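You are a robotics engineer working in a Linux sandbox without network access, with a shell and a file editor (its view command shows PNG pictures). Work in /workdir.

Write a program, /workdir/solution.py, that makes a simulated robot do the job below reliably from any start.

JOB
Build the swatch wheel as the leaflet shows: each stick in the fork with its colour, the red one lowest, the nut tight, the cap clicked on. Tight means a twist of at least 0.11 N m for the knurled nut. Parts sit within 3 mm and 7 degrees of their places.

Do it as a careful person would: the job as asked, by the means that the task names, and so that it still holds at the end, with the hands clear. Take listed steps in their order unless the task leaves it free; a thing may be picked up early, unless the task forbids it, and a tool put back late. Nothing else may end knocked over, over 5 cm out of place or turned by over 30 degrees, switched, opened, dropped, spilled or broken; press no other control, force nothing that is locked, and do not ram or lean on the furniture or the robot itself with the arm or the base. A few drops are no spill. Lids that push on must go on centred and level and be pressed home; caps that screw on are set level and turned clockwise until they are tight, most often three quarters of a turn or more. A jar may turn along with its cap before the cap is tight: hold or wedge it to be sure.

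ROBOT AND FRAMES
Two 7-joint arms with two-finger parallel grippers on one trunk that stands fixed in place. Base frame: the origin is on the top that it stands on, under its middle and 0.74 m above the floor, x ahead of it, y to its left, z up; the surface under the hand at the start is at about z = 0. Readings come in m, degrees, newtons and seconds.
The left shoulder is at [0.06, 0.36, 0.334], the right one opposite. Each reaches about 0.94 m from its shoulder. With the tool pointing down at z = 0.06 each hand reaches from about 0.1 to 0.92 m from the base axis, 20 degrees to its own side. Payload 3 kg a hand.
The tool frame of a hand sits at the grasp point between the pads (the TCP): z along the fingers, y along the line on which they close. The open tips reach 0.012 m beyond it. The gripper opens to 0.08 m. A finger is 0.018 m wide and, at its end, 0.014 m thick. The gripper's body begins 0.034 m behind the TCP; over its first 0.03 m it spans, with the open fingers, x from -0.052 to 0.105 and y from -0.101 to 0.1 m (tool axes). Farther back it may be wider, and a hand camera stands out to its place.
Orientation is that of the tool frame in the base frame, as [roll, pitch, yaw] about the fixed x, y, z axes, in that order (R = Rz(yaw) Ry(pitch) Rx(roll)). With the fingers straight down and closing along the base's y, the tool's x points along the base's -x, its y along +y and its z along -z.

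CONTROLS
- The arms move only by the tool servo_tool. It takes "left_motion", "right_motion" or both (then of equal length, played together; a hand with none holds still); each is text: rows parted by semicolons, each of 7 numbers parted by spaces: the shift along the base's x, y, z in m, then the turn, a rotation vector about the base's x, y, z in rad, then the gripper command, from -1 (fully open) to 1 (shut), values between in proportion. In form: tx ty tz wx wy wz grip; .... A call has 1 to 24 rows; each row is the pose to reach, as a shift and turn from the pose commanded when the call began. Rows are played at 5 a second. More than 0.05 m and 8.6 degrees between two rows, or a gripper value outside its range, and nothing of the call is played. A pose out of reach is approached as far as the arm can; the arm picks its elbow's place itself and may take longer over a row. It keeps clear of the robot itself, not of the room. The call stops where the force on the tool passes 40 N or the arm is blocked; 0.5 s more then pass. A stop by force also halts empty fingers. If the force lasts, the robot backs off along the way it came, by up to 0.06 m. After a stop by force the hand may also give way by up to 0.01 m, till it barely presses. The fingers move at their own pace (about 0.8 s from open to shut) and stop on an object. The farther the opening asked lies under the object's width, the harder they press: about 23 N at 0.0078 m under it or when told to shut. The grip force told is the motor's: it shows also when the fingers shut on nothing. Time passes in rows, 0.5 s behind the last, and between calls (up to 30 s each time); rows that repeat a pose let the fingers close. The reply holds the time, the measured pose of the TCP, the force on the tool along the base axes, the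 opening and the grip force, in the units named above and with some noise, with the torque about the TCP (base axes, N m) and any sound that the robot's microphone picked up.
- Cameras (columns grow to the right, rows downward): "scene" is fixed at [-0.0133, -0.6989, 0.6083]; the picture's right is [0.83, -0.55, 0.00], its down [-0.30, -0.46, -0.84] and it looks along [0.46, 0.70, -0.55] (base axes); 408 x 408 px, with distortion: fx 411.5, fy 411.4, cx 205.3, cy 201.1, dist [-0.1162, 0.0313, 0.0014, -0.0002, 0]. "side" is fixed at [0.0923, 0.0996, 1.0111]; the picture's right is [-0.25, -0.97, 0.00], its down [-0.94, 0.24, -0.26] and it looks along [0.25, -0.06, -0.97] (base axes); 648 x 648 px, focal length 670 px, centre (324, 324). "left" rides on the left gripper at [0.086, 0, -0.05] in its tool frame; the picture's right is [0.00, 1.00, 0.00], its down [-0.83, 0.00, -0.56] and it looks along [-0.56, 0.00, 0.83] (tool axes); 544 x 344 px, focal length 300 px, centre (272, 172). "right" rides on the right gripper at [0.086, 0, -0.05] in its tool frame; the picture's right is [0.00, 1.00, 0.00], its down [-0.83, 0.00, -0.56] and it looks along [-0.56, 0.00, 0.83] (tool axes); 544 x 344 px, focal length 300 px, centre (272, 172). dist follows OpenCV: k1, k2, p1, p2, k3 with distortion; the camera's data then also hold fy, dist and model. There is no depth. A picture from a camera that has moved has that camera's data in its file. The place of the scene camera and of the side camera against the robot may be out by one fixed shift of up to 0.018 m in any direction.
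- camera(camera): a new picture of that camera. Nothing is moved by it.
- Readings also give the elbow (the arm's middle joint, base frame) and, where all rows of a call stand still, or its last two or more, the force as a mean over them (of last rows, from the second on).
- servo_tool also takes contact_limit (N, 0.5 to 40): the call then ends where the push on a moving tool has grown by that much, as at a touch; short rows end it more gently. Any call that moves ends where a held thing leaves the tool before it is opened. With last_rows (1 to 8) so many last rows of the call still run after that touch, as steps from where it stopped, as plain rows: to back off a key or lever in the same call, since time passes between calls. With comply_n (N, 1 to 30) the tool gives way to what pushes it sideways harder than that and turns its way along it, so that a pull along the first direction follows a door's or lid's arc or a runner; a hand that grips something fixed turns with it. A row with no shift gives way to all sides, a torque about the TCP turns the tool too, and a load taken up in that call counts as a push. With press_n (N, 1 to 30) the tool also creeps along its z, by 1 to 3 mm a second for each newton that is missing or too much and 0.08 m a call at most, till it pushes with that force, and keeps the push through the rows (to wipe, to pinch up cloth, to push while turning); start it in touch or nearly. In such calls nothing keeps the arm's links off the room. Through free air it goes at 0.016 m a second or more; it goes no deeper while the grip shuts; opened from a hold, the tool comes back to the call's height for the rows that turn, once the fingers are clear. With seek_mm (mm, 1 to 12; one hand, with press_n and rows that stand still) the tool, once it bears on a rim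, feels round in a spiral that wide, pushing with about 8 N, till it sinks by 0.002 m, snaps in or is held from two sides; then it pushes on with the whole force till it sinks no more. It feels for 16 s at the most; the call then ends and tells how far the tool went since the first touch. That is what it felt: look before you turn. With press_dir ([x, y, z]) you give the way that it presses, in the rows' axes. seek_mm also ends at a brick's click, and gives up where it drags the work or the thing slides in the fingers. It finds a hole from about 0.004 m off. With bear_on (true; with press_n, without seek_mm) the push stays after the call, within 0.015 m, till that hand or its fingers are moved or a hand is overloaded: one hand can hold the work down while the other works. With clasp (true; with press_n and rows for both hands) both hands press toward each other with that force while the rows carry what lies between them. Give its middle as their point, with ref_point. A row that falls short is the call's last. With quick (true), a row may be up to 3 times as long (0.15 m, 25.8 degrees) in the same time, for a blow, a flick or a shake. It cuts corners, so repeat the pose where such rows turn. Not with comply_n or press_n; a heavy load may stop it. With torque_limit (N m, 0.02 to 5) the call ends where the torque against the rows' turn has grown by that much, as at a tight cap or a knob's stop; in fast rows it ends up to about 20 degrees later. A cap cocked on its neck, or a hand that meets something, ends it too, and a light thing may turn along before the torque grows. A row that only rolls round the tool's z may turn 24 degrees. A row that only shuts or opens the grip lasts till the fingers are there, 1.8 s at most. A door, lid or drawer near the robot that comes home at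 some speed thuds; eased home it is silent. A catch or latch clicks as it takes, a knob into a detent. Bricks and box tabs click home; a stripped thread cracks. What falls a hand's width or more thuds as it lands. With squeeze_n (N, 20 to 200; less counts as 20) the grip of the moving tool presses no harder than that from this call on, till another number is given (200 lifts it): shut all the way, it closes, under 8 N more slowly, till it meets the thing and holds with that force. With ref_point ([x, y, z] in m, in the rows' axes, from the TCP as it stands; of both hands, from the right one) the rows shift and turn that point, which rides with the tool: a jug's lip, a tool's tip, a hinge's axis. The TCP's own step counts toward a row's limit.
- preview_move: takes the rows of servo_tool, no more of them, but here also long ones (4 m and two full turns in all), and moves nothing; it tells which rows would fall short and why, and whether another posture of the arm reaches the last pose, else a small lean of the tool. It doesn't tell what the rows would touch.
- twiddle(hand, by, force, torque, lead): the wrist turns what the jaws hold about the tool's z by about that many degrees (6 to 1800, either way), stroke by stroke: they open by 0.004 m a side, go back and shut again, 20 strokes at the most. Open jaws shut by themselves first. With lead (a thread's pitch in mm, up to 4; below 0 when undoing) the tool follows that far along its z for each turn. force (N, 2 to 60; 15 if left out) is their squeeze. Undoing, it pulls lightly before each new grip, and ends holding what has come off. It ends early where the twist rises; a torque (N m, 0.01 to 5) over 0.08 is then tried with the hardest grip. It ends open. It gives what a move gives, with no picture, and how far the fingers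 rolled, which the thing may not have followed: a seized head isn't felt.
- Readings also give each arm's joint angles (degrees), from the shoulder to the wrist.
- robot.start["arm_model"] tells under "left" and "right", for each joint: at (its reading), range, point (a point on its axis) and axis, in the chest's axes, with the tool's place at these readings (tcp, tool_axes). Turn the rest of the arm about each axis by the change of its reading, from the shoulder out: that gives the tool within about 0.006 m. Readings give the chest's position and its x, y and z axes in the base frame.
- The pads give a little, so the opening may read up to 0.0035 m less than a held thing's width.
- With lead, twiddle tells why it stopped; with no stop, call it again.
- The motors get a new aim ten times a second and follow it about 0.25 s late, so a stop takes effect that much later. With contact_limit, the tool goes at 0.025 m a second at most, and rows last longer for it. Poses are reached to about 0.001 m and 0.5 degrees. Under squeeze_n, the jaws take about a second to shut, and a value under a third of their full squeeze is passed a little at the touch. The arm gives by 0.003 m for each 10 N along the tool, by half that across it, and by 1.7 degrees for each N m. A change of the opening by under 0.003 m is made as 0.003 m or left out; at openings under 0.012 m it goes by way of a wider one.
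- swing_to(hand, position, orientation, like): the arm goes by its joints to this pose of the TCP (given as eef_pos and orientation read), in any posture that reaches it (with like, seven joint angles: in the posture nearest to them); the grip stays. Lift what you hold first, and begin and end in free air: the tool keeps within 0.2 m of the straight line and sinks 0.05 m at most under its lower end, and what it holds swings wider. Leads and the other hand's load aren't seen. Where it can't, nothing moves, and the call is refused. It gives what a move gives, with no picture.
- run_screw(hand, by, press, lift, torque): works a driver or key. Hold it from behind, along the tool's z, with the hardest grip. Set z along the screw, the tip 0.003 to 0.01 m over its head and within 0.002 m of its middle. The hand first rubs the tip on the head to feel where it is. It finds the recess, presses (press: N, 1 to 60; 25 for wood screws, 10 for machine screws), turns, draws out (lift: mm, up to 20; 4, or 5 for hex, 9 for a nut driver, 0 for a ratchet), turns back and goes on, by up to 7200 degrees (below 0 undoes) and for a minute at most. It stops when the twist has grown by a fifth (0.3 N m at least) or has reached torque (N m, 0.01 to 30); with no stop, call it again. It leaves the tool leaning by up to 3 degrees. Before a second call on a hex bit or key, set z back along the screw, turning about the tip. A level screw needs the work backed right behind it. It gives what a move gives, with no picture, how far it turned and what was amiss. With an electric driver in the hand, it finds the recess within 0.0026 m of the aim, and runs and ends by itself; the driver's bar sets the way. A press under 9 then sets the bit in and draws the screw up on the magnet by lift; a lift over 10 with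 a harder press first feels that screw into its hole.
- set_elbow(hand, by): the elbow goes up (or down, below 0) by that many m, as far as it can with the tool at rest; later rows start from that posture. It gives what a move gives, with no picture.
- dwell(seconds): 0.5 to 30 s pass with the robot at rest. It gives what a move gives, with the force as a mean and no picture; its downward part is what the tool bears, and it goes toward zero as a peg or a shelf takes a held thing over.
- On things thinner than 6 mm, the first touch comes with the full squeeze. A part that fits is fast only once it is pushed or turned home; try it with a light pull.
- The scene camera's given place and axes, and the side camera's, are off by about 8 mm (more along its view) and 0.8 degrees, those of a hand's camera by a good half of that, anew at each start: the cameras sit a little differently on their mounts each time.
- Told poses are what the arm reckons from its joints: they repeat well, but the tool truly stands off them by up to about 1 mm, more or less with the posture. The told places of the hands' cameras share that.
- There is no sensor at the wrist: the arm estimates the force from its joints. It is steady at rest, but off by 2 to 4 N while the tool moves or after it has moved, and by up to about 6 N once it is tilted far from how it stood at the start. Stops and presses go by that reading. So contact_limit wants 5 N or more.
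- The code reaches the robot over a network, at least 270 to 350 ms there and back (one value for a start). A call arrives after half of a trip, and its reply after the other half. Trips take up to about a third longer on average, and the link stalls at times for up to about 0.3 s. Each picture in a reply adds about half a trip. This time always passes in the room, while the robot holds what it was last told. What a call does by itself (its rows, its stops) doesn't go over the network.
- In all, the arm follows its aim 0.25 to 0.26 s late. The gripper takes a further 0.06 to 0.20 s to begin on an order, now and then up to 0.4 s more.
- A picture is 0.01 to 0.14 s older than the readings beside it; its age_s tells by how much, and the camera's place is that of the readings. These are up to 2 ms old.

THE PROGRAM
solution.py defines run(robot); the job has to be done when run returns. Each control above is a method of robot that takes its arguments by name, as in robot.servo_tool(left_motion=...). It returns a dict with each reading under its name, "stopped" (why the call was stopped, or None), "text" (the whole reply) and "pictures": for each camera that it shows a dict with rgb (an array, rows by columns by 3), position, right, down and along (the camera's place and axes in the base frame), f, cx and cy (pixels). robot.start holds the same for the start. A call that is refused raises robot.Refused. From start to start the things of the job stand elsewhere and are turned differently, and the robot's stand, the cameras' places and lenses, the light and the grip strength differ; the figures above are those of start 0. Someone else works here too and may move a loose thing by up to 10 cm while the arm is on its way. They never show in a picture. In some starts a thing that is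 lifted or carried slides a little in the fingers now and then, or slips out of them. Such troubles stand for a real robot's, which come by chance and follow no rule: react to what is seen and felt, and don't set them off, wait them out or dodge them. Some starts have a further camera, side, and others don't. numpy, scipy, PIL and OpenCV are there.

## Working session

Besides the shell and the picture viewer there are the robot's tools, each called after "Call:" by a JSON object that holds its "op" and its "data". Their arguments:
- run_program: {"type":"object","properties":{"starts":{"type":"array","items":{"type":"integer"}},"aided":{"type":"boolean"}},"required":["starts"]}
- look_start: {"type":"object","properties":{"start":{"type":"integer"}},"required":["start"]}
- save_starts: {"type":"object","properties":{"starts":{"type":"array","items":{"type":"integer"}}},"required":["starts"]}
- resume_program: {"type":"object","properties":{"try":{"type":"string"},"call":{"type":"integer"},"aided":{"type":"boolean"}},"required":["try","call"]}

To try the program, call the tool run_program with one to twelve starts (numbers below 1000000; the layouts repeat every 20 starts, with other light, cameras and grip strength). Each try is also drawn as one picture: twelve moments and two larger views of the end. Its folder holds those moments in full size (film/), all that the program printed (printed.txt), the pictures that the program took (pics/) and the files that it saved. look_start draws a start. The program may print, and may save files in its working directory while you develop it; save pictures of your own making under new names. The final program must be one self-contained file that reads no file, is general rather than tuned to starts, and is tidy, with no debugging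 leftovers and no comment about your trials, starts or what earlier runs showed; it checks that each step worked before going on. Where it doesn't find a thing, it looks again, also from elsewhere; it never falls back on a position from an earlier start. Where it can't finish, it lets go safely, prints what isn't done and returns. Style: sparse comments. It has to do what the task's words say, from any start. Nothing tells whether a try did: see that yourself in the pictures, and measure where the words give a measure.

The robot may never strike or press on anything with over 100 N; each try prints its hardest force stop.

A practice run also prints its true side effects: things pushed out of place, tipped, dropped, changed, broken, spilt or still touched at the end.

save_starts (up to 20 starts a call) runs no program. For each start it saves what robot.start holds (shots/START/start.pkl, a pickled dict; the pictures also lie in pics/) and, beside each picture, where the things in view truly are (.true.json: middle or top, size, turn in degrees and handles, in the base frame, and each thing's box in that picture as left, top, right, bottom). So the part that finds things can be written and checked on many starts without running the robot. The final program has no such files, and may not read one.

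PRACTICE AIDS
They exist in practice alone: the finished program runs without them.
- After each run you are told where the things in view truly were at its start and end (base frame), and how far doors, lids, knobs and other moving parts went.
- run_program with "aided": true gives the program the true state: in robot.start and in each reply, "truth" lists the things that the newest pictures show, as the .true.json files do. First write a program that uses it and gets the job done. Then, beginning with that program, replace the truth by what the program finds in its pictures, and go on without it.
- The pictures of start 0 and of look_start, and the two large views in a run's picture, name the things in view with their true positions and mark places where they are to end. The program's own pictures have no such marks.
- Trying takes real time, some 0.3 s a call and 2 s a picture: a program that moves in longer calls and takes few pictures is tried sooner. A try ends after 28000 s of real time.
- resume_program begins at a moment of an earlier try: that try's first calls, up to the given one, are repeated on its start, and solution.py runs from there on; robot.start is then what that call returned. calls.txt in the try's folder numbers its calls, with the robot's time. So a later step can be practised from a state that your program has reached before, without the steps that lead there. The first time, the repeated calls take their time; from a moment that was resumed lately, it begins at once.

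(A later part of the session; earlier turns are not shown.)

View /workdir/view/a.png

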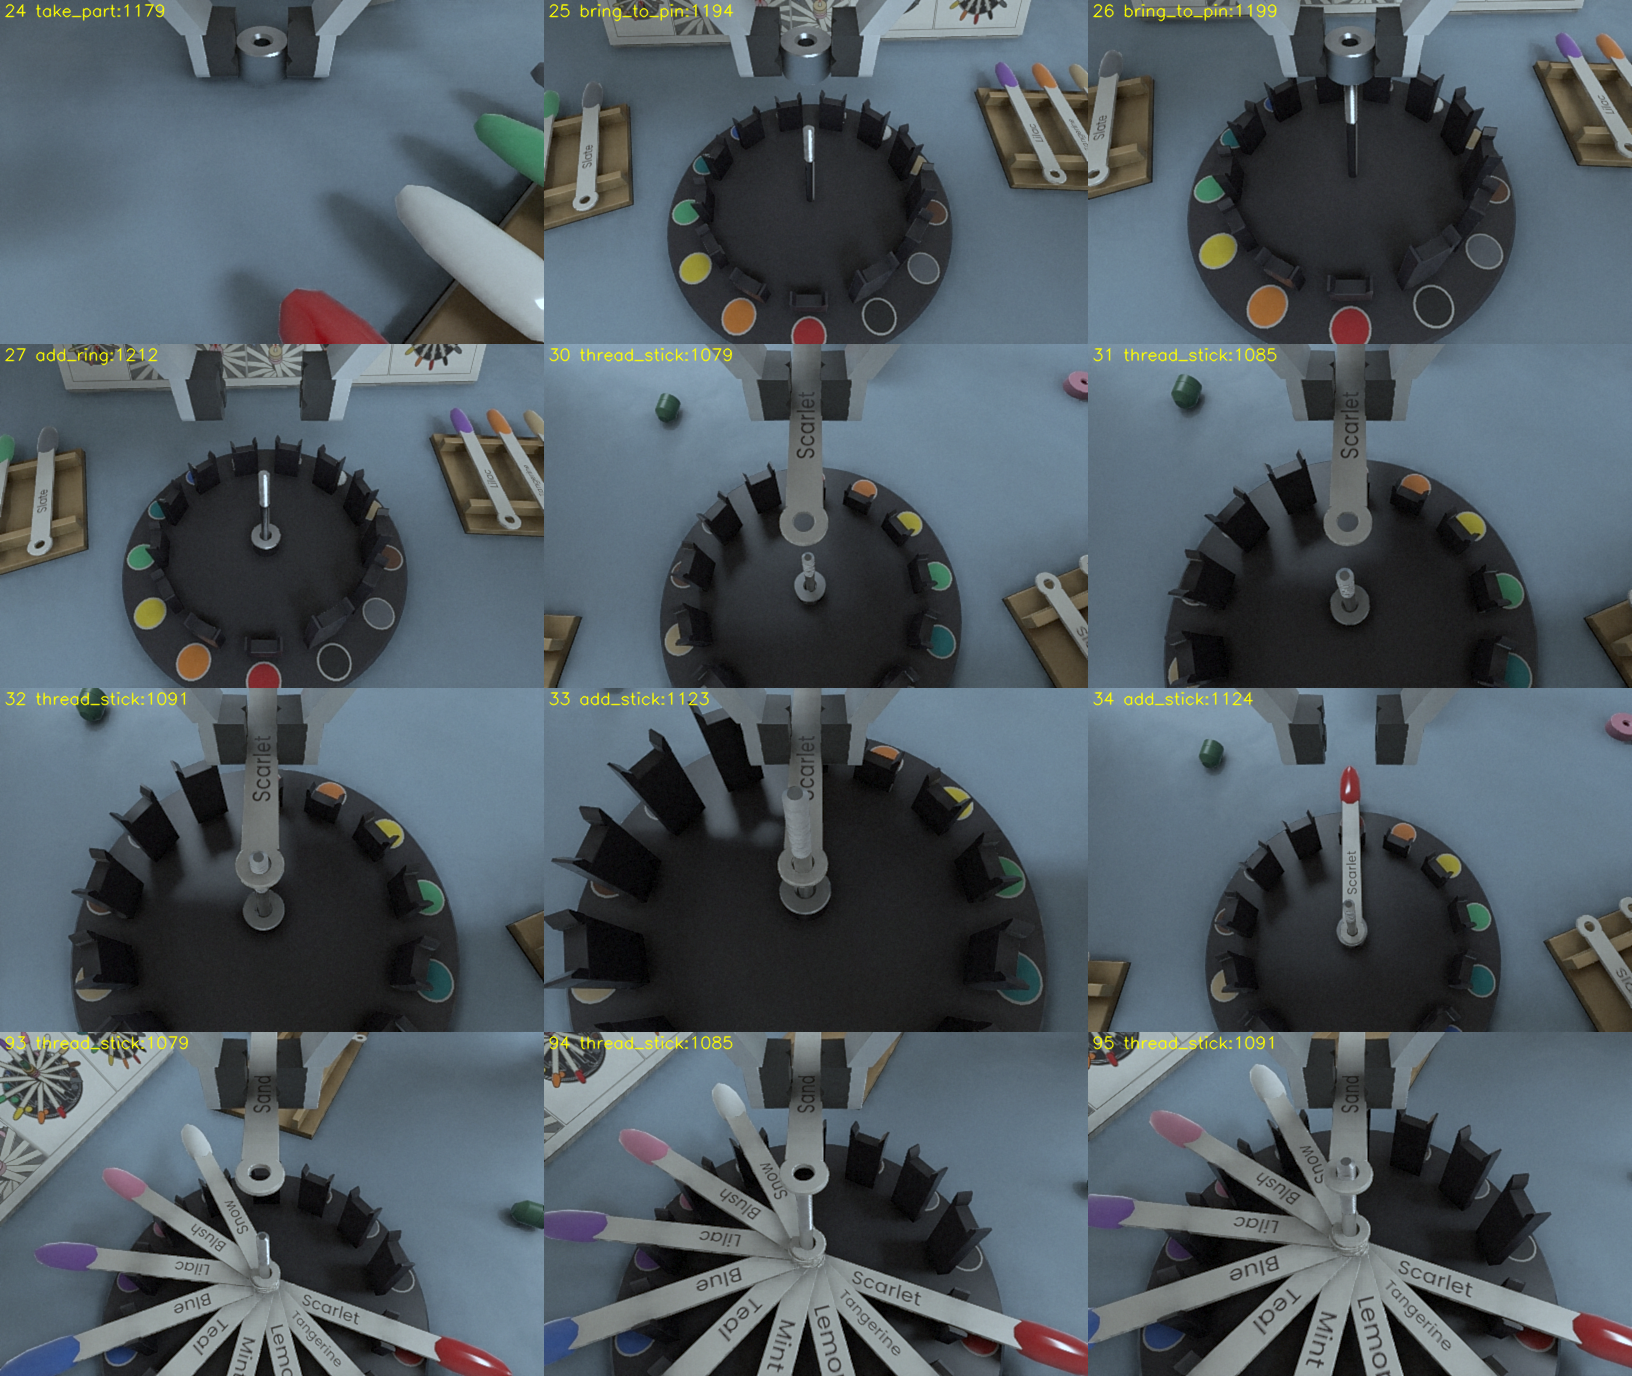

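```bash
cd /workdir; ls; ls dev src; wc -l src/*; cat src/1_head.py src/2_view.py
```

```text
__pycache__
dev
pics
runs
shots
solution.py
src
start0
view
dev:
ba1.pkl
ba1.py
build.sh
data.py
geo.py
lib0.py
lib1.py
mont.py
off.py
showlog.py
t1.py
t2.py
t3.py
t4.py
t5.py
tail.py
world.pkl

src:
1_head.py
2_view.py
3_things.py
4_arm.py
5_job.py
   93 src/1_head.py
  170 src/2_view.py
  286 src/3_things.py
  254 src/4_arm.py
  424 src/5_job.py
 1227 total
"""Builds the swatch wheel: collar, thirteen sticks, washer, nut and cap."""
import itertools

import cv2
import numpy as np
from scipy.optimize import least_squares, linear_sum_assignment
from scipy.spatial.transform import Rotation

# Lengths are in m and angles in degrees. Poses are 4 x 4 matrices in the robot's base frame.
COLOURS = {
    'red': (.82, .20, .21), 'orange': (1.05, .58, .26), 'yellow': (1.01, .91, .27),
    'green': (.37, .77, .55), 'teal': (.19, .57, .61), 'blue': (.28, .46, .90),
    'purple': (.60, .39, .87), 'pink': (1.0, .61, .79), 'white': (1.0, 1.04, 1.06),
    'beige': (.89, .78, .61), 'brown': (.46, .32, .26), 'grey': (.46, .49, .54),
    'black': (.19, .19, .20)}
ORDER = list(COLOURS)
TABLE_TINT = np.array([0.84, 1.02, 1.17])

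PLATE_TOP, PLATE_R, DOT_CIRCLE, DOT_R = 0.012, 0.0883, 0.0773, 0.0088
PIN_TOP, FORK_R, FORK_STEP = 0.078, 0.064, 360 / 13
STICK_T, STICK_W, RING_R, HOLE_R, TIP_END = 0.002, 0.011, 0.0068, 0.0031, 0.118
RACK_LEVEL, FIRST_LEVEL = 0.017, 0.025
PARTS = {'collar': (0.0095, 0.012, 0.004), 'washer': (0.0135, 0.008, 0.0035),  # radius, height, bore
         'nut': (0.013, 0.012, 0.003), 'cap': (0.0085, 0.022, 0.0025)}
CAP_BARREL, CAP_POINT_R = 0.0155, 0.003
LEAFLET_W, LEAFLET_DEPTH, LEAFLET_H = 0.43, 0.14, 0.28
FINGER_TIP = 0.012


def shift(x=0.0, y=0.0, z=0.0):
    T = np.eye(4)
    T[:3, 3] = x, y, z
    return T


def spin(vector):
    T = np.eye(4)
    T[:3, :3] = cv2.Rodrigues(np.asarray(vector, float))[0]
    return T


def turn(axis, degrees):
    return spin(np.eye(3)['xyz'.index(axis)] * np.radians(degrees))


def placed(point, yaw=0.0):
    return shift(*point) @ turn('z', yaw)


def pointing_down(lean=0.0):
    """Tool axes with the camera toward -x; a positive lean tips the hand toward +x."""
    return turn('y', 180 + lean)


def nudged(T, step):
    return T @ shift(*step[:3]) @ spin(step[3:6])


def rotvec(T):
    return Rotation.from_matrix(T[:3, :3]).as_rotvec()


def yaw_of(T):
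    return np.degrees(np.arctan2(T[1, 0], T[0, 0]))


def apply(T, points):
    return np.asarray(points, float) @ T[:3, :3].T + T[:3, 3]


def length(v):
    return np.linalg.norm(v, axis=-1)


def apart(A, B):
    return float(length(A[:2, 3] - B[:2, 3]))


def wrap(degrees):
    return (degrees + 180) % 360 - 180


def grid(*axes):
    return np.array(list(itertools.product(*axes)), float)


inv = np.linalg.inv


class Trouble(Exception):
    """A step did not work out; it may be tried again."""


class View:
    """A picture of a hand camera, with the tool's pose at that moment."""

    def __init__(self, picture, arm):
        self.arm, self.tool, self.width = arm, arm.pose.copy(), arm.width
        self.rgb = np.asarray(picture['rgb'], np.float32)
        self.focal = np.array([picture['f'], picture.get('fy') or picture['f']], float)
        self.centre = np.array([picture['cx'], picture['cy']], float) - 0.5
        self.dist = np.array(picture['dist'] if picture.get('dist') is not None else np.zeros(5), float)
        self.size = np.array(self.rgb.shape[1::-1])

    @property
    def camera(self):
        return self.tool @ self.arm.mount

    @property
    def eye(self):
        return self.camera[:3, 3]

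    def project(self, points):
        P = apply(inv(self.camera), points)
        xy = np.clip(P[..., :2] / np.maximum(P[..., 2:], 1e-3), -20, 20)
        if self.dist.any():
            k1, k2, p1, p2, k3 = self.dist
            r2 = np.minimum((xy ** 2).sum(-1, keepdims=True), 1.5)
            xy = xy * (1 + r2 * (k1 + r2 * (k2 + r2 * k3)) + 2 * (xy @ [[p2], [p1]])) + r2 * [p2, p1]
        return xy * self.focal + self.centre

    def image(self, blur=0.0):
        """The picture with the camera's colour cast taken out."""
        rgb = self.rgb * self.arm.gains
        return cv2.GaussianBlur(rgb, (0, 0), blur) if blur > 0.3 else rgb

    def open_area(self):
        """1 where the fingers are not in the way."""
        mask = np.ones(self.rgb.shape[:2], np.float32)
        w = self.width / 2
        for side in (-1, 1):
            corners = np.vstack([grid((-0.0105, 0.0105), (w - 0.0005, w + 0.016), [0.013]),
                                 grid((-0.012, 0.012), (w - 0.0005, w + 0.034), [-0.035])])
            uv = self.project(apply(self.tool, corners * [1, side, 1]))
            hull = cv2.convexHull(uv.round().astype(np.int32))
            cv2.fillConvexPoly(mask, hull, 0)
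            cv2.polylines(mask, [hull], True, 0, self.arm.finger_margin)
        mask[:3] = mask[-3:] = mask[:, :3] = mask[:, -3:] = 0
        return mask

    def colours(self, points, blur=0.0):
        """The colours at these points, and whether they are in sight."""
        uv = self.project(points)
        return sample(self.image(blur), uv), sample(self.open_area(), uv) > 0.5

    def plan(self, z, cell):
        """The picture laid out on the level z: its points, their colours and which are in sight."""
        axis = self.camera[:3, 2]
        height = self.eye[2] - z
        middle = self.eye[:2] + axis[:2] * height / max(-axis[2], 0.5)
        low = np.maximum(middle - 1.4 * height, (-0.15, -0.72))
        high = np.minimum(middle + 1.4 * height, (0.85, 0.82))
        x, y = np.meshgrid(np.arange(low[0], high[0], cell), np.arange(low[1], high[1], cell), indexing='ij')
        points = np.stack([x, y, np.full_like(x, z)], -1)
        return (points,) + self.colours(points, 0.4 * cell * self.focal[0] / height)


def sample(image, uv):
    flat = uv.reshape(-1, 2).astype(np.float32)
    rows = np.zeros((len(flat) // 1024 + 1, 1024, 2), np.float32)
    rows.reshape(-1, 2)[:len(flat)] = flat
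    values = cv2.remap(image, rows, None, cv2.INTER_LINEAR).reshape(-1, *image.shape[2:])
    return values[:len(flat)].reshape(uv.shape[:-1] + image.shape[2:])


# An outline is an array of rows: a point, the edge's direction (anticlockwise as seen), and a
# sign that is 1 where the inside is lighter, -1 where it is darker and 0 where either may be.
def circle(radius, z, sign=0, count=40, centre=(0, 0)):
    a = (np.arange(count) + 0.5) * 2 * np.pi / count
    c, s, zero = np.cos(a), np.sin(a), np.zeros(count)
    return np.c_[centre[0] + radius * c, centre[1] + radius * s, zero + z, -s, c, zero, zero + sign]


def rim(radius, low, high, eye, sign=0, count=40, bore=False):
    """The edge of a flat disc, or of a bore in it, as it shows against what lies behind."""
    rows = circle(radius, high, sign, count)
    facing = ((eye - rows[:, :3])[:, :2] * rows[:, :2]).sum(1) > 0
    rows[facing != bore, 2] = low
    return rows


def silhouette(profile, eye, count=60):
    """The outline of a convex turned body, given by (radius, z) pairs."""
    P = np.vstack([circle(r, z, count=48)[:, :3] for r, z in profile])
    back = eye / length(eye)
    u = np.cross((0.3, 0.5, 0.01), back)
    flat = (P - eye) @ np.c_[u, np.cross(back, u)] / ((eye - P) @ back)[:, None]
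    hull = cv2.convexHull((flat * 1e3).astype(np.float32), returnPoints=False)[:, 0]
    steps, spans = (np.roll(a[hull], -1, 0) - a[hull] for a in (P, flat))
    run = np.r_[0, np.cumsum(length(spans))]
    at = (np.arange(count) + 0.5) * run[-1] / count
    i = np.searchsorted(run, at) - 1
    part = ((at - run[i]) / (run[i + 1] - run[i]))[:, None]
    return np.c_[P[hull][i] + part * steps[i], steps[i] / length(steps[i])[:, None], np.zeros(count)]


def image_edges(view, T, outline):
    """Pixels and outward unit normals of an outline in the picture."""
    uv = view.project(apply(T, outline[:, :3]))
    along = view.project(apply(T, outline[:, :3] + 1e-4 * outline[:, 3:6])) - uv
    return uv, along[:, ::-1] * [-1, 1] / np.maximum(length(along), 1e-9)[:, None]


def contrast(inner, outer, sign):
    step = np.log((inner + 25) / (outer + 25))
    return np.where(sign == 0, length(step) / np.sqrt(3), sign * step.mean(-1))


def outline_scores(view, outline, poses, blur=0.8):
    """How well the picture shows the outline at each of these poses, from 0 to 1."""
    image, clear = view.image(blur), view.open_area()
    normal = image_edges(view, poses[len(poses) // 2], outline)[1] * (0.6 + blur)
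    poses = np.asarray(poses)
    uv = view.project(np.einsum('nij,mj->nmi', poses[:, :3, :3], outline[:, :3]) + poses[:, None, :3, 3])
    step = contrast(sample(image, uv - normal), sample(image, uv + normal), outline[:, 6])
    return (np.tanh(step / 0.2) * sample(clear, uv)).mean(1)


def fit_outline(view, outline_from, start, spread, reaches):
    """Fits a pose to the picture's edges, in ever narrower searches (pixels).

    Gives the pose and the share of the outline in sight that was met.
    """
    image, clear = view.image(0.6), view.open_area()
    scale = np.r_[spread[:3], np.radians(spread[3:]), 0.3]
    x, share = np.zeros(7), 0.0
    for reach in reaches:
        T = nudged(start, x * scale)
        outline = outline_from(T)
        uv, normal = image_edges(view, T, outline)
        seen = sample(clear, uv) > 0.5
        if seen.sum() < 12:
            return T, 0.0
        outline, uv, normal = outline[seen], uv[seen], normal[seen]
        steps = np.arange(-reach - 1, reach + 1.1, 0.5)
        spots = uv[:, None] + steps[:, None] * normal[:, None]
        beside = normal[:, None, ::-1] * [0.8, -0.8]
        profile = sum(sample(image, spots + k * beside) for k in (-1, 0, 1)) / 3
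        sign = outline[:, 6]
        drop = profile[:, :-2] - profile[:, 2:]
        slope = np.where(sign[:, None] == 0, length(drop) / np.sqrt(3), sign[:, None] * drop.mean(-1))
        left, mid, right = slope[:, :-2], slope[:, 1:-1], slope[:, 2:]
        peaks = np.where((mid >= left) & (mid > right), mid, 0)
        best = (peaks * np.exp(-(steps[2:-2] / reach) ** 2)).argmax(1)
        left, mid, right, peak = (a[np.arange(len(best)), best] for a in (left, mid, right, peaks))
        offset = steps[2:-2][best] + 0.25 * np.clip((right - left) / np.maximum(2 * mid - left - right, 1e-6), -1, 1)
        target = (uv * normal).sum(1) + offset
        trust = np.clip((peak - 1.5) / 6, 0, 1)

        def misses(x):
            pixels = view.project(apply(nudged(start, x * scale), outline[:, :3]))
            return (pixels * normal).sum(1) + sign * x[6] * scale[6] - target

        tolerance = max(0.35, 0.2 * reach)
        for _ in range(4):
            miss = misses(x)
            J = np.array([misses(x + 1e-3 * e) - miss for e in np.eye(7)]).T / 1e-3
            weight = trust / (1 + (miss / tolerance) ** 2) / (2 * tolerance) ** 2
            x = x - np.linalg.solve(J.T @ (J * weight[:, None]) + np.eye(7), J.T @ (weight * miss) + x)
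        share = float((trust * (abs(misses(x)) < 0.9)).mean())
    return nudged(start, x * scale), share
```

```bash
cd /workdir; cat src/3_things.py
```

```text
def fork_yaw(k):
    return -k * FORK_STEP


def seat(k):
    """The place of stick k in the base's frame, whose x points at the red fork."""
    return placed((0, 0, FIRST_LEVEL + k * STICK_T), fork_yaw(k))


DOTS = np.array([apply(turn('z', fork_yaw(k)), (DOT_CIRCLE, 0, PLATE_TOP)) for k in range(13)])


def behind_stick(points, eye, stick):
    P, e = apply(inv(stick), points), apply(inv(stick), eye)
    hit = P + (e - P) * (P[:, 2] / (P[:, 2] - e[2]))[:, None]
    return (P[:, 2] < 0) & (abs(hit[:, 1]) < 0.009) & (hit[:, 0] > -0.01) & (hit[:, 0] < TIP_END)


def behind_forks(points, eye):
    heights = np.arange(0.0, 0.05, 0.002)
    P = points[:, None] + (eye - points)[:, None] * (heights[:, None] / (eye - points)[:, None, 2:])
    steps = -np.degrees(np.arctan2(P[..., 1], P[..., 0])) / FORK_STEP
    radius = length(P[..., :2])
    return ((abs(radius - FORK_R) < 0.0042) & (abs(steps - steps.round()) < 0.41) &
            (P[..., 2] < FIRST_LEVEL + 0.0105 + steps.round() % 13 * STICK_T)).any(1)


def base_outline(view, T, sticks):
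    eye = apply(inv(T), view.eye)
    rows = np.vstack([rim(PLATE_R, 0.0, PLATE_TOP, eye, -1, 160)] +
                     [circle(DOT_R, PLATE_TOP, 1, 28, dot[:2]) for dot in DOTS])
    hidden = behind_forks(rows[:, :3], eye)
    for stick in sticks:
        hidden |= behind_stick(apply(T, rows[:, :3]), view.eye, stick)
    return rows[~hidden]


def fit_base(view, guess, sticks=(), loose=False):
    """The base's pose from its rim and dots, with the given sticks in front of them."""
    spread = (0.01, 0.01, 0.01, 0.7, 0.7, 4) if loose else (0.005, 0.005, 0.001, 0.03, 0.03, 3)
    return fit_outline(view, lambda T: base_outline(view, T, sticks), guess, spread, (8, 5, 3, 2, 1.5))


def find_base_near(view, guess, sticks=(), loose=False):
    poses = [shift(*step) @ guess for step in grid(*[np.arange(-8, 9) * 0.003] * 2, [0])]
    scores = outline_scores(view, base_outline(view, guess, sticks), poses, 2.0)
    return fit_base(view, poses[scores.argmax()], sticks, loose)


def disc_mean(image, outer, inner=0.0, weights=None):
    n = int(np.ceil(outer))
    r = np.hypot(*np.mgrid[-n:n + 1, -n:n + 1])
    kernel = ((r <= outer) & (r >= inner)).astype(np.float32)
    kernel /= kernel.sum()
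    if weights is None:
        return cv2.filter2D(image, -1, kernel)
    return cv2.filter2D(image * weights, -1, kernel) / np.maximum(cv2.filter2D(weights, -1, kernel), 0.02)


def peaks_of(score, floor, radius, most):
    score, found = score.copy(), []
    while len(found) < most and score.max() > floor:
        i, j = np.unravel_index(score.argmax(), score.shape)
        found.append((i, j))
        cv2.circle(score, (int(j), int(i)), int(radius), float(floor) - 1, -1)
    return found


def find_base(view):
    """The base anywhere in the picture: a dark plate with the ring of coloured dots."""
    cell = 0.003
    points, rgb, seen = view.plan(PLATE_TOP, cell)
    light, seen = np.log(rgb.mean(-1) + 10), seen.astype(np.float32)
    score = (disc_mean(light, 0.11 / cell, 0.094 / cell, seen) - disc_mean(light, 0.086 / cell, 0, seen))
    score *= disc_mean(seen, 0.088 / cell) > 0.6
    wanted = np.log(np.array(list(COLOURS.values())) + 0.05)
    wanted -= wanted.mean(0)
    spots, yaws = DOTS * [1.03, 1.03, 1], range(0, 360, 3)
    rings = np.array([apply(turn('z', yaw), spots) for yaw in yaws])
    best = 0.5, None
    for i, j in peaks_of(score, 0.15, 0.08 / cell, 3):
        middle = points[i, j] * [1, 1, 0]
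        centres = middle + grid(*[np.arange(-0.015, 0.016, 0.003)] * 2, [0])
        colours, shown = view.colours(centres[:, None, None] + rings, 1.0)
        shown &= [~behind_forks(spots, apply(inv(placed(middle, yaw)), view.eye)) for yaw in yaws]
        got = np.log(colours + 10)
        got = (got - (got * shown[..., None]).sum(2, keepdims=True) /
               np.maximum(shown.sum(2), 1)[..., None, None]) * shown[..., None]
        match = (got * wanted).sum((2, 3)) / np.sqrt((got ** 2).sum((2, 3)) * (wanted ** 2).sum() + 1e-6)
        c, a = np.unravel_index(match.argmax(), match.shape)
        if match[c, a] > best[0]:
            best = match[c, a], placed(centres[c], yaws[a])
    if best[1] is None:
        return None
    base, share = fit_base(view, best[1], loose=True)
    return base if share > 0.6 else None


def stick_outline(eye, tip=True):
    """In the stick's frame: the origin is in the hole, x runs toward the coloured tip."""
    half = STICK_T / 2 - 0.0002
    ring = rim(RING_R, -half, half, eye, 1, 44)
    rows = [ring[ring[:, 0] < 0.003], rim(HOLE_R, -half, half, eye, -1, 24, bore=True)]
    xs = np.arange(0.008, 0.08, 0.004)
    for side in (-1, 1):
        z = -half if side * eye[1] > STICK_W / 2 else half
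        rows.append(grid(xs, [side * STICK_W / 2], [z], [-side], [0], [0], [1]))
    if tip:
        oval = circle(1.0, 0.001, 0, 28)
        oval[:, :2] = oval[:, :2] * [0.019, 0.0072] + [TIP_END - 0.019, 0]
        oval[:, 4] *= 0.0072 / 0.019
        rows.append(oval[oval[:, 0] > 0.088])
    return np.vstack(rows)


def fit_stick(view, guess, spread, reaches=(4, 3, 2, 1.5), tip=True):
    return fit_outline(view, lambda T: stick_outline(apply(inv(T), view.eye), tip), guess, spread, reaches)


def tip_colour(view, stick):
    """The tip's colour against the shaft's white, or None where it is out of sight."""
    tip, seen = view.colours(apply(stick, grid(np.arange(0.092, 0.111, 0.002), (-0.002, 0, 0.002), [0.002])))
    shaft, shown = view.colours(apply(stick, grid(np.arange(0.01, 0.08, 0.002), (-0.002, 0, 0.002), [0.001])))
    if seen.mean() < 0.5 or shown.mean() < 0.3:
        return None
    return np.median(tip[seen], 0) / np.percentile(shaft[shown], 65, axis=0)


def colour_gaps(colour):
    step = np.log((colour + 0.15) / (np.array(list(COLOURS.values())) + 0.15))
    return length(step - 0.4 * step.mean(1, keepdims=True))


def find_sticks(view, level=RACK_LEVEL):
    """Sticks lying about level in the picture: (pose, tip colour, share of the outline met)."""
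    cell = 0.0015
    points, rgb, seen = view.plan(level, cell)
    white = np.log(rgb.min(-1) + 20).astype(np.float32)
    seen = seen.astype(np.float32)
    white = np.where(seen > 0, white, np.median(white[seen > 0]))
    u, v = np.mgrid[-26:27, -26:27] * cell
    score, angle = np.zeros_like(white), np.zeros_like(white)
    for yaw in range(0, 180, 6):
        c, s = np.cos(np.radians(yaw)), np.sin(np.radians(yaw))
        band = np.clip((0.004 - abs(v * c - u * s)) / cell, 0, 1) * (abs(u * c + v * s) < 0.036)
        mean = cv2.filter2D(white, -1, (band / band.sum()).astype(np.float32))
        flanks = [cv2.warpAffine(mean, np.array([[1, 0, d * c], [0, 1, -d * s]]), mean.shape[::-1],
                                 borderMode=cv2.BORDER_REPLICATE) for d in (-0.011 / cell, 0.011 / cell)]
        ridge = mean - np.maximum(*flanks)
        angle[ridge > score] = yaw
        score = np.maximum(score, ridge)
    score *= seen
    found = []
    for i, j in peaks_of(score, 0.1, 0.015 / cell, 60):
        if any(behind_stick(points[i, j][None] - [0, 0, 0.01], points[i, j] + [0, 0, 1], s[0])[0] for s in found):
            continue
        trials = []
        for yaw in (angle[i, j], angle[i, j] + 180):
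            line = placed(points[i, j], yaw)
            poses = [line @ turn('z', a) @ shift(x) for x in np.arange(-0.08, -0.01, 0.001) for a in (-2, 0, 2)]
            scores = outline_scores(view, stick_outline(apply(inv(line), view.eye)), poses)
            trials.append((scores.max(), poses[scores.argmax()]))
        best, guess = max(trials, key=lambda t: t[0])
        if best < 0.3:
            continue
        stick, share = fit_stick(view, guess, (0.003, 0.003, 0.0007, 0.3, 0.5, 3), (3, 2, 1.5))
        colour = tip_colour(view, stick)
        if share > 0.78 and colour is not None:
            found.append((stick, colour, share))
    return found


def part_outline(kind, eye):
    """In the part's frame: the origin is in the middle of its underside, z runs along its bore."""
    radius, height, bore = PARTS[kind]
    if kind == 'cap':
        return silhouette([(radius, 0), (radius, CAP_BARREL), (CAP_POINT_R, height)], eye)
    top = circle(radius - 0.0003, height, count=48)
    facing = ((eye - top[:, :3])[:, :2] * top[:, :2]).sum(1) > 0.002 * radius
    return np.vstack([silhouette([(radius, 0.0003), (radius, height - 0.0003)], eye),
                      top[facing], circle(bore, height, count=24)])


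def fit_part(view, kind, guess, spread, reaches=(4, 3, 2, 1.5)):
    return fit_outline(view, lambda T: part_outline(kind, apply(inv(T), view.eye)), guess, spread, reaches)


def middle_of(kind, T):
    return apply(T, (0, 0, PARTS[kind][1] / 2))


def lying(kind, point, yaw):
    """The pose of a part on its side, with its top toward yaw."""
    radius, height, _ = PARTS[kind]
    return placed((point[0], point[1], radius), yaw) @ turn('y', 90) @ shift(z=-height / 2)


def is_upright(T):
    return T[2, 2] > 0.8


def find_blobs(view):
    """Small things alone on the top: their places, and the logarithm of their colour against it."""
    cell = 0.0015
    points, rgb, seen = view.plan(0.009, cell)
    log = np.log(rgb + 5)
    soft = cv2.GaussianBlur(log, (0, 0), 1.2)
    ring = np.array([np.roll(soft, (round(i), round(j)), (0, 1)) for i, j in circle(0.022 / cell, 0, count=12)[:, :2]])
    around = np.median(ring, 0)
    uneven = np.sort(length(ring - around), 0)[7]
    tint = around - np.log(TABLE_TINT)
    step = disc_mean(log, 0.007 / cell) - around
    light = step.mean(-1)
    score = length(step - light[..., None]) + 0.3 * abs(light)
    score *= ((uneven < 0.3) & (tint.std(-1) < 0.075) & (tint.mean(-1) > np.median(log[seen]) - 0.75) &
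              (disc_mean(seen.astype(np.float32), 0.013 / cell) > 0.99))
    return [(points[i, j], step[i, j]) for i, j in peaks_of(score, 0.08, 0.02 / cell, 25)]


def kinds_by_colour(step):
    red, yellow, light = step[0] - step[1], step[1] - step[2], step.mean()
    if red < -0.1:
        return ['cap'] if yellow > 0.1 and light < -0.1 else []
    if red > 0.3 and abs(yellow) < 0.17:
        return ['washer']
    if red > 0.2 and yellow > 0.3:
        return ['nut']
    if 0.04 < red < 0.3 and 0.02 < yellow < 0.6:
        return ['collar', 'nut'] if light > 0 else ['collar'] if yellow < 0.25 else []
    return []


def locate_part(view, kind, point):
    """The best pose for this part near a point, and the share of its outline that was met."""
    pixel = length(view.eye - point) / view.focal[0]
    offsets = grid(*[np.arange(-4, 5) * 0.0015] * 2, [0])
    stances = [shift(point[0], point[1])]
    if kind == 'cap':
        stances += [lying(kind, point, yaw) for yaw in range(0, 360, 12)]
    trials = []
    for stance in stances:
        poses = np.repeat(stance[None], len(offsets), 0)
        poses[:, :3, 3] += offsets
        outline = part_outline(kind, apply(inv(stance), view.eye))
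        scores = outline_scores(view, outline, poses, max(0.8, 0.0006 / pixel))
        trials.append((scores.max(), poses[scores.argmax()]))
    guess = max(trials, key=lambda t: t[0])[1]
    spread = (0.002, 0.002, 0.0004, 0.1, 0.1, 0.1) if is_upright(guess) else (0.0004, 0.002, 0.002, 8, 0.2, 0.1)
    return fit_part(view, kind, guess, spread, np.maximum(np.array([0.0018, 0.0012, 0.0008, 0]) / pixel, 1.5))


def find_parts(view, is_free):
    """Small parts in the picture, where is_free(point) holds: (share met, kind, pose)."""
    found = []
    for point, step in find_blobs(view):
        fits = [locate_part(view, kind, point) + (kind,) for kind in kinds_by_colour(step) if is_free(point)]
        if fits:
            T, share, kind = max(fits, key=lambda f: f[1])
            found.append((share, kind, T))
    return found


def find_leaflet(views, base):
    """The middle of the leaflet's lower edge, with x pointing to its back."""
    across, back = np.arange(-0.55, 0.55, 0.004), np.arange(0.08, 0.4, 0.002)
    best = 0.12, None
    for yaw in range(-36, 37, 2):
        frame = placed(base[:3, 3], yaw)
        points = apply(frame, grid(back, across, [0.0])).reshape(len(back), len(across), 3)
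        total, count = 0, 1e-3
        for view in views:
            rgb, seen = view.colours(points, 0.8)
            log = np.log(rgb + 10)
            paper = np.clip((log[..., 0] - log[..., 2] + 0.17) / 0.15, -1, 1)
            paper[log[..., 0] - log[..., 2] > 0.25] = -0.5
            total, count = total + paper * seen, count + seen
        paper = (total / count).astype(np.float32)
        band = cv2.blur(paper, (1, 5))
        edge = np.minimum(np.roll(band, -3, 0), -np.roll(band, 3, 0))
        score = cv2.blur(edge, (int(LEAFLET_W / 0.004), 1), borderType=cv2.BORDER_CONSTANT)[5:-5]
        i, j = np.unravel_index(score.argmax(), score.shape)
        if score[i, j] > best[0]:
            best = score[i, j], frame @ shift(back[i + 5], across[j], -base[2, 3])
    return best[1]
```

```bash
cd /workdir; cat src/4_arm.py
```

```text
class Arm:
    """One arm: its readings, its kinematics, its moves and its camera."""

    def __init__(self, robot, side):
        self.robot, self.side = robot, side
        self.outward = 1 if side == 'left' else -1
        model, chest = robot.start['arm_model'][side], np.array(robot.start['chest position'])
        self.zero, self.limits = np.array(model['at'], float), np.array(model['range'], float)
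        self.pivots, self.axes = model['point'] + chest, np.array(model['axis'], float)
        self.axes /= length(self.axes)[:, None]
        self.rest = shift(*(model['tcp'] + chest))
        self.rest[:3, :3] = Rotation.from_matrix(np.transpose(model['tool_axes'])).as_matrix()
        self.shoulder = self.pivots[0]
        self.read(robot.start)
        self.aim, self.opening = self.pose.copy(), 0.08
        picture = robot.start['pictures'][side]
        camera = shift(*picture['position'])
        camera[:3, :3] = Rotation.from_matrix(np.c_[picture['right'], picture['down'], picture['along']]).as_matrix()
        self.mount = inv(self.pose) @ camera
        self.gains, self.finger_margin = np.ones(3, np.float32), 60
        self.load = None

    def read(self, reply):
        key = self.side + '_'
        self.pose = shift(*reply[key + 'eef_pos'])
        self.pose[:3, :3] = Rotation.from_euler('xyz', reply[key + 'orientation'], degrees=True).as_matrix()
        self.joints = np.array(reply[key + 'joint angles'], float)
        self.width, self.force = reply[key + 'gripper_width'], np.array(reply[key + 'contact_force'])
        self.reply = reply
        dbg(' ', self.side[0], self.pose[:3, 3] * 1e3, 'w', self.width, 'F', self.force, 'q', self.joints, reply.get('stopped') or '')
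        return reply

    def forward(self, joints):
        T, pivots, axes = np.eye(4), [], []
        for axis, point, angle in zip(self.axes, self.pivots, np.radians(joints - self.zero)):
            pivots.append(T[:3, :3] @ point + T[:3, 3])
            axes.append(T[:3, :3] @ axis)
            S = spin(axis * angle)
            S[:3, 3] = point - S[:3, :3] @ point
            T = T @ S
        return T @ self.rest, np.array(pivots), np.array(axes)

    def solve(self, T, joints):
        """The easiest posture for T near these joints, and its strain; None if T is out of reach."""
        low, high = self.limits.T
        room = np.array([20, 15, 20, 8, 20, 18, 14])
        ease = np.array([0, 0, 1 / 50, 0, 1 / 80, 0, 0])
        q = np.clip(joints, low + 2, high - 2)
        for _ in range(40):
            now, pivots, axes = self.forward(q)
            miss = np.r_[(T[:3, 3] - now[:3, 3]) * 5000, cv2.Rodrigues(T[:3, :3] @ now[:3, :3].T)[0][:, 0] * 1500]
            J = np.radians(np.c_[np.cross(axes, now[:3, 3] - pivots) * 5000, axes * 1500].T)
            excess = (q - np.clip(q, low + room, high - room)) / room * 2.5
            firm = (excess != 0) / room * 2.5
            step = np.linalg.solve(J.T @ J + np.diag(ease ** 2 + firm ** 2 + 2e-4),
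                                   J.T @ miss - ease ** 2 * q - firm * excess)
            q = q + step / max(1, abs(step).max() / 20)
            if abs(step).max() < 0.05:
                break
        if length(miss) > 5 or (q < low + 2.5).any() or (q > high - 2.5).any():
            return None
        return q, float(((ease * q) ** 2).sum() + (excess ** 2).sum())

    def postures(self, T):
        """Elbow-up postures for T, the easiest first."""
        wrist = apply(T, (0, 0, -0.2)) - self.shoulder
        seed = np.array([np.degrees(np.arctan2(wrist[1], wrist[0])) * self.axes[0, 2], 0, 0, 130, 0, 50, 0])
        now, _, axes = self.forward(seed)
        heading = T[:3, 0] - T[2, 0] * T[:3, 2] / T[2, 2] if abs(T[2, 2]) > 0.3 else T[:3, 0]
        roll = (np.degrees(np.arctan2(heading[1], heading[0])) - yaw_of(now)) * np.sign(axes[6, 2])
        middle = self.limits[6].mean()
        roll = middle + wrap(roll - middle)
        found = []
        for swivel, laps in itertools.product((0, -50, 50), (0, -np.sign(roll - middle))):
            if abs(roll + 360 * laps - middle) < 225 and not (found and found[0][1] < 0.5):
                result = self.solve(T, seed + [-swivel, 0, swivel, 0, 0, 0, roll + 360 * laps])
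                if result and all(abs(result[0] - q).max() > 10 for q, _ in found):
                    found.append(result)
        return sorted(found, key=lambda f: f[1])

    def body(self, joints, opening):
        """Spheres (centre, radius) that outline the arm from the elbow on, and what it holds."""
        T, pivots, _ = self.forward(joints)
        w = opening / 2
        hand = [grid((-0.009, 0.009), (-w - 0.014, -w, w, w + 0.014), [FINGER_TIP]),
                grid((-0.011, 0.011), (-w - 0.024, w + 0.024), [-0.015]),
                grid((-0.018, 0, 0.018), np.linspace(-0.1, 0.1, 15), [-0.035]),
                grid((-0.03, 0.03), np.linspace(-0.1, 0.1, 5), (-0.06, -0.1)),
                grid([-0.052], (-0.02, 0, 0.02), (-0.043, -0.083)),
                grid([0.09], (-0.02, 0, 0.02), [-0.046]), grid([0.105], (-0.02, 0, 0.02), [-0.068]),
                grid((0.05, 0.072), (-0.02, 0.02), [-0.06])]
        hand = apply(T, np.vstack(hand + ([] if self.load is None else [self.load])))
        wrist = apply(T, grid([0], [0], (-0.13, -0.2, -0.25)))
        return np.vstack([np.c_[hand, np.zeros(len(hand))], np.c_[wrist, np.full(3, 0.052)],
                          np.c_[np.linspace(pivots[3], pivots[5], 5), np.full(5, 0.07)]])

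    def move(self, T=None, opening=None, step=0.04, rest=1, **options):
        """A straight move. Gives the reason if it was stopped."""
        T = self.aim if T is None else T
        self.opening = self.opening if opening is None else opening
        grip = 1 - self.opening / 0.04
        while True:
            way, roll = T[:3, 3] - self.aim[:3, 3], rotvec(T @ inv(self.aim))
            count = int(max(1, np.ceil(length(way) / step), np.ceil(np.degrees(length(roll)) / 8)))
            parts = [k / count for k in range(1, min(count, 24 - rest) + 1)]
            rows = [np.r_[way * f, roll * f, grip] for f in parts + parts[-1:] * rest]
            motion = '; '.join(' '.join('%.6f' % v for v in row) for row in rows)
            stopped = self.read(self.robot.servo_tool(**{self.side + '_motion': motion}, **options))['stopped']
            self.aim[:3, :3] = spin(rows[-1][3:6])[:3, :3] @ self.aim[:3, :3]
            self.aim[:3, 3] += rows[-1][:3]
            if stopped or 'press_n' in options or length(self.aim[:3, 3] - self.pose[:3, 3]) > 0.004:
                self.aim = self.pose.copy()
                return stopped or (None if 'press_n' in options else 'fell short')
            if parts[-1] == 1:
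                return None

    def swing(self, T, joints):
        angles = Rotation.from_matrix(T[:3, :3]).as_euler('xyz', degrees=True)
        stopped = self.read(self.robot.swing_to(hand=self.side, position=T[:3, 3].tolist(),
                                                orientation=angles.tolist(), like=joints.tolist()))['stopped']
        self.aim = (self.pose if stopped else T).copy()
        return stopped

    def look(self):
        view = View(self.robot.camera(camera=self.side)['pictures'][self.side], self)
        dbg_view(view)
        return view


class Room:
    """What the arms have to keep clear of."""

    def __init__(self, arms):
        self.arms = arms
        self.base, self.leaflet, self.racks, self.parts, self.stack = None, None, [], {}, 0

    def leaflet_gap(self, P):
        if self.leaflet is None:
            return np.maximum(P[:, 2] - LEAFLET_H - 0.02, 0.38 - P[:, 0])
        x, y, z = apply(inv(self.leaflet), P).T
        face = (z * LEAFLET_DEPTH - x * LEAFLET_H) / np.hypot(LEAFLET_H, LEAFLET_DEPTH)
        return np.max([face, abs(y) - LEAFLET_W / 2 - 0.005, z - LEAFLET_H - 0.01], 0)

    def wheel_gap(self, P):
        x, y, z = apply(inv(self.base), P).T
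        r = np.hypot(x, y)
        level = FIRST_LEVEL + np.round(-np.degrees(np.arctan2(y, x)) / FORK_STEP) % 13 * STICK_T
        gaps = [np.maximum(r - PLATE_R - 0.003, z - PLATE_TOP - 0.003), np.maximum(r - 0.072, z - level - 0.0095),
                np.maximum(r - 0.011, z - PIN_TOP - 0.005)]
        for k in range(self.stack):
            x, y, z = apply(inv(self.base @ seat(k)), P).T
            gaps.append(np.max([abs(x - 0.055) - 0.067, abs(y) - 0.012, z - 0.007], 0))
        return np.min(gaps, 0)

    def clearance(self, arm, joints, opening, skip=()):
        """The least room left round the arm, beyond the margins; skip names what it may touch."""
        spheres = arm.body(joints, opening)
        P, radius = spheres[:, :3], spheres[:, 3]
        x, y, z = P.T
        reach = [T[:2, 3] for T in self.racks + list(self.parts.values())] + [(0, 0)]
        walls = np.maximum((0.74, 0.62), np.max(reach, 0) + (0.1, 0.16))
        gaps = [z - 0.001, self.leaflet_gap(P) - 0.01, walls[0] - x, walls[1] - y,
                np.max([x - 0.085, abs(y) - 0.03, z - 0.125], 0) - 0.01,
                np.hypot(x + 0.01 + 0.18 * np.clip(z - 0.11, 0, 1), y) - 0.06]
        for other in self.arms:
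            gaps.append(np.maximum(length(P[:, :2] - other.shoulder[:2]) - np.interp(z, (0.2, 0.26), (0.09, 0.115)),
                                   z - 0.42) + 0.06 * (other is arm) * (radius > 0.06))
            if other is not arm:
                others = other.body(other.joints, other.opening)
                gaps.append((length(P[:, None] - others[:, :3]) - others[:, 3]).min(1) - 0.04)
        if self.base is not None and 'wheel' not in skip:
            gaps.append(self.wheel_gap(P))
        if 'racks' not in skip:
            for slot in self.racks:
                a, b, _ = apply(inv(slot), P).T
                gaps.append(np.max([abs(a - 0.055) - 0.066, abs(b) - 0.024, z - 0.024], 0))
        for kind, T in self.parts.items():
            if kind not in skip:
                middle = middle_of(kind, T)
                gaps.append(np.maximum(length(P[:, :2] - middle[:2]) - 0.018, z - 2 * middle[2] - 0.003))
        return float((np.min(gaps, 0) - radius).min())

    def reach(self, arm, poses, opening, skip=()):
        """The posture for the first of these poses from which all of them are in reach and clear.

        Gives it with its cost, or None.
        """
        best = None
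        for first, _ in arm.postures(poses[0]):
            q, cost = first, 0.0
            for i, T in enumerate(poses):
                result = arm.solve(T, q)
                room = result and self.clearance(arm, result[0], opening, skip if i else ())
                if not result or room < 0:
                    break
                q, cost = result[0], max(cost, result[1])
            else:
                if best is None or cost < best[1]:
                    best = first, cost
        return best

    def path_is_clear(self, arm, start, end):
        ends = [arm.forward(q)[0][:3, 3] for q in (start, end)]
        least = min(0, self.clearance(arm, start, arm.opening)) - 0.001
        for f in np.linspace(0, 1, int(abs(end - start).max() / 5) + 4)[1:-1]:
            q = start + f * (end - start)
            p = arm.forward(q)[0][:3, 3]
            if (self.clearance(arm, q, arm.opening) < least or p[2] < min(ends[0][2], ends[1][2]) - 0.02 or
                    length(p - ends[0] - f * (ends[1] - ends[0])) > 0.12):
                return False
        return True

    def routes(self, arm, T, end):
        """Ways to the posture end, each a list of (pose, posture), the most direct first."""
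        start = arm.joints
        if self.path_is_clear(arm, start, end):
            yield [(T, end)]
        here = arm.forward(start)[0]
        for stops, (rise, inward) in itertools.product(
                ([0.5], [0.25, 0.5, 0.75], [0, 0.33, 0.67, 1]),
                ((0.02, 0), (0.07, 0), (0.07, 0.5), (0.14, 0), (0.14, 0.5), (0.22, 0.3), (0.22, 0.8))):
            route, q = [], start
            for f in stops:
                guess = start + f * (end - start)
                via = arm.forward(guess)[0]
                p = here[:3, 3] + f * (T[:3, 3] - here[:3, 3]) + (0, 0, rise)
                via[:3, 3] = p + inward * np.sin(np.pi * f) * (np.array([0.36, 0.05 * arm.outward, p[2]]) - p)
                result = arm.solve(via, guess)
                if not result or not self.path_is_clear(arm, q, result[0]):
                    break
                q = result[0]
                route.append((via, q))
            else:
                if self.path_is_clear(arm, q, end):
                    yield route + [(T, end)]

    def travel(self, arm, T, joints):
        """Brings the tool through free air to T, in that posture."""
        for _ in range(3):
            for route in self.routes(arm, T, joints):
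                before = arm.joints
                try:
                    for via, q in route:
                        stopped = arm.swing(via, q)
                        if stopped:
                            raise Trouble('the %s arm was stopped on its way: %s' % (arm.side, stopped))
                    return
                except arm.robot.Refused as refusal:
                    dbg('refused', refusal)
                    if arm.joints is not before:
                        break
        raise Trouble('the %s arm finds no clear way' % arm.side)
```

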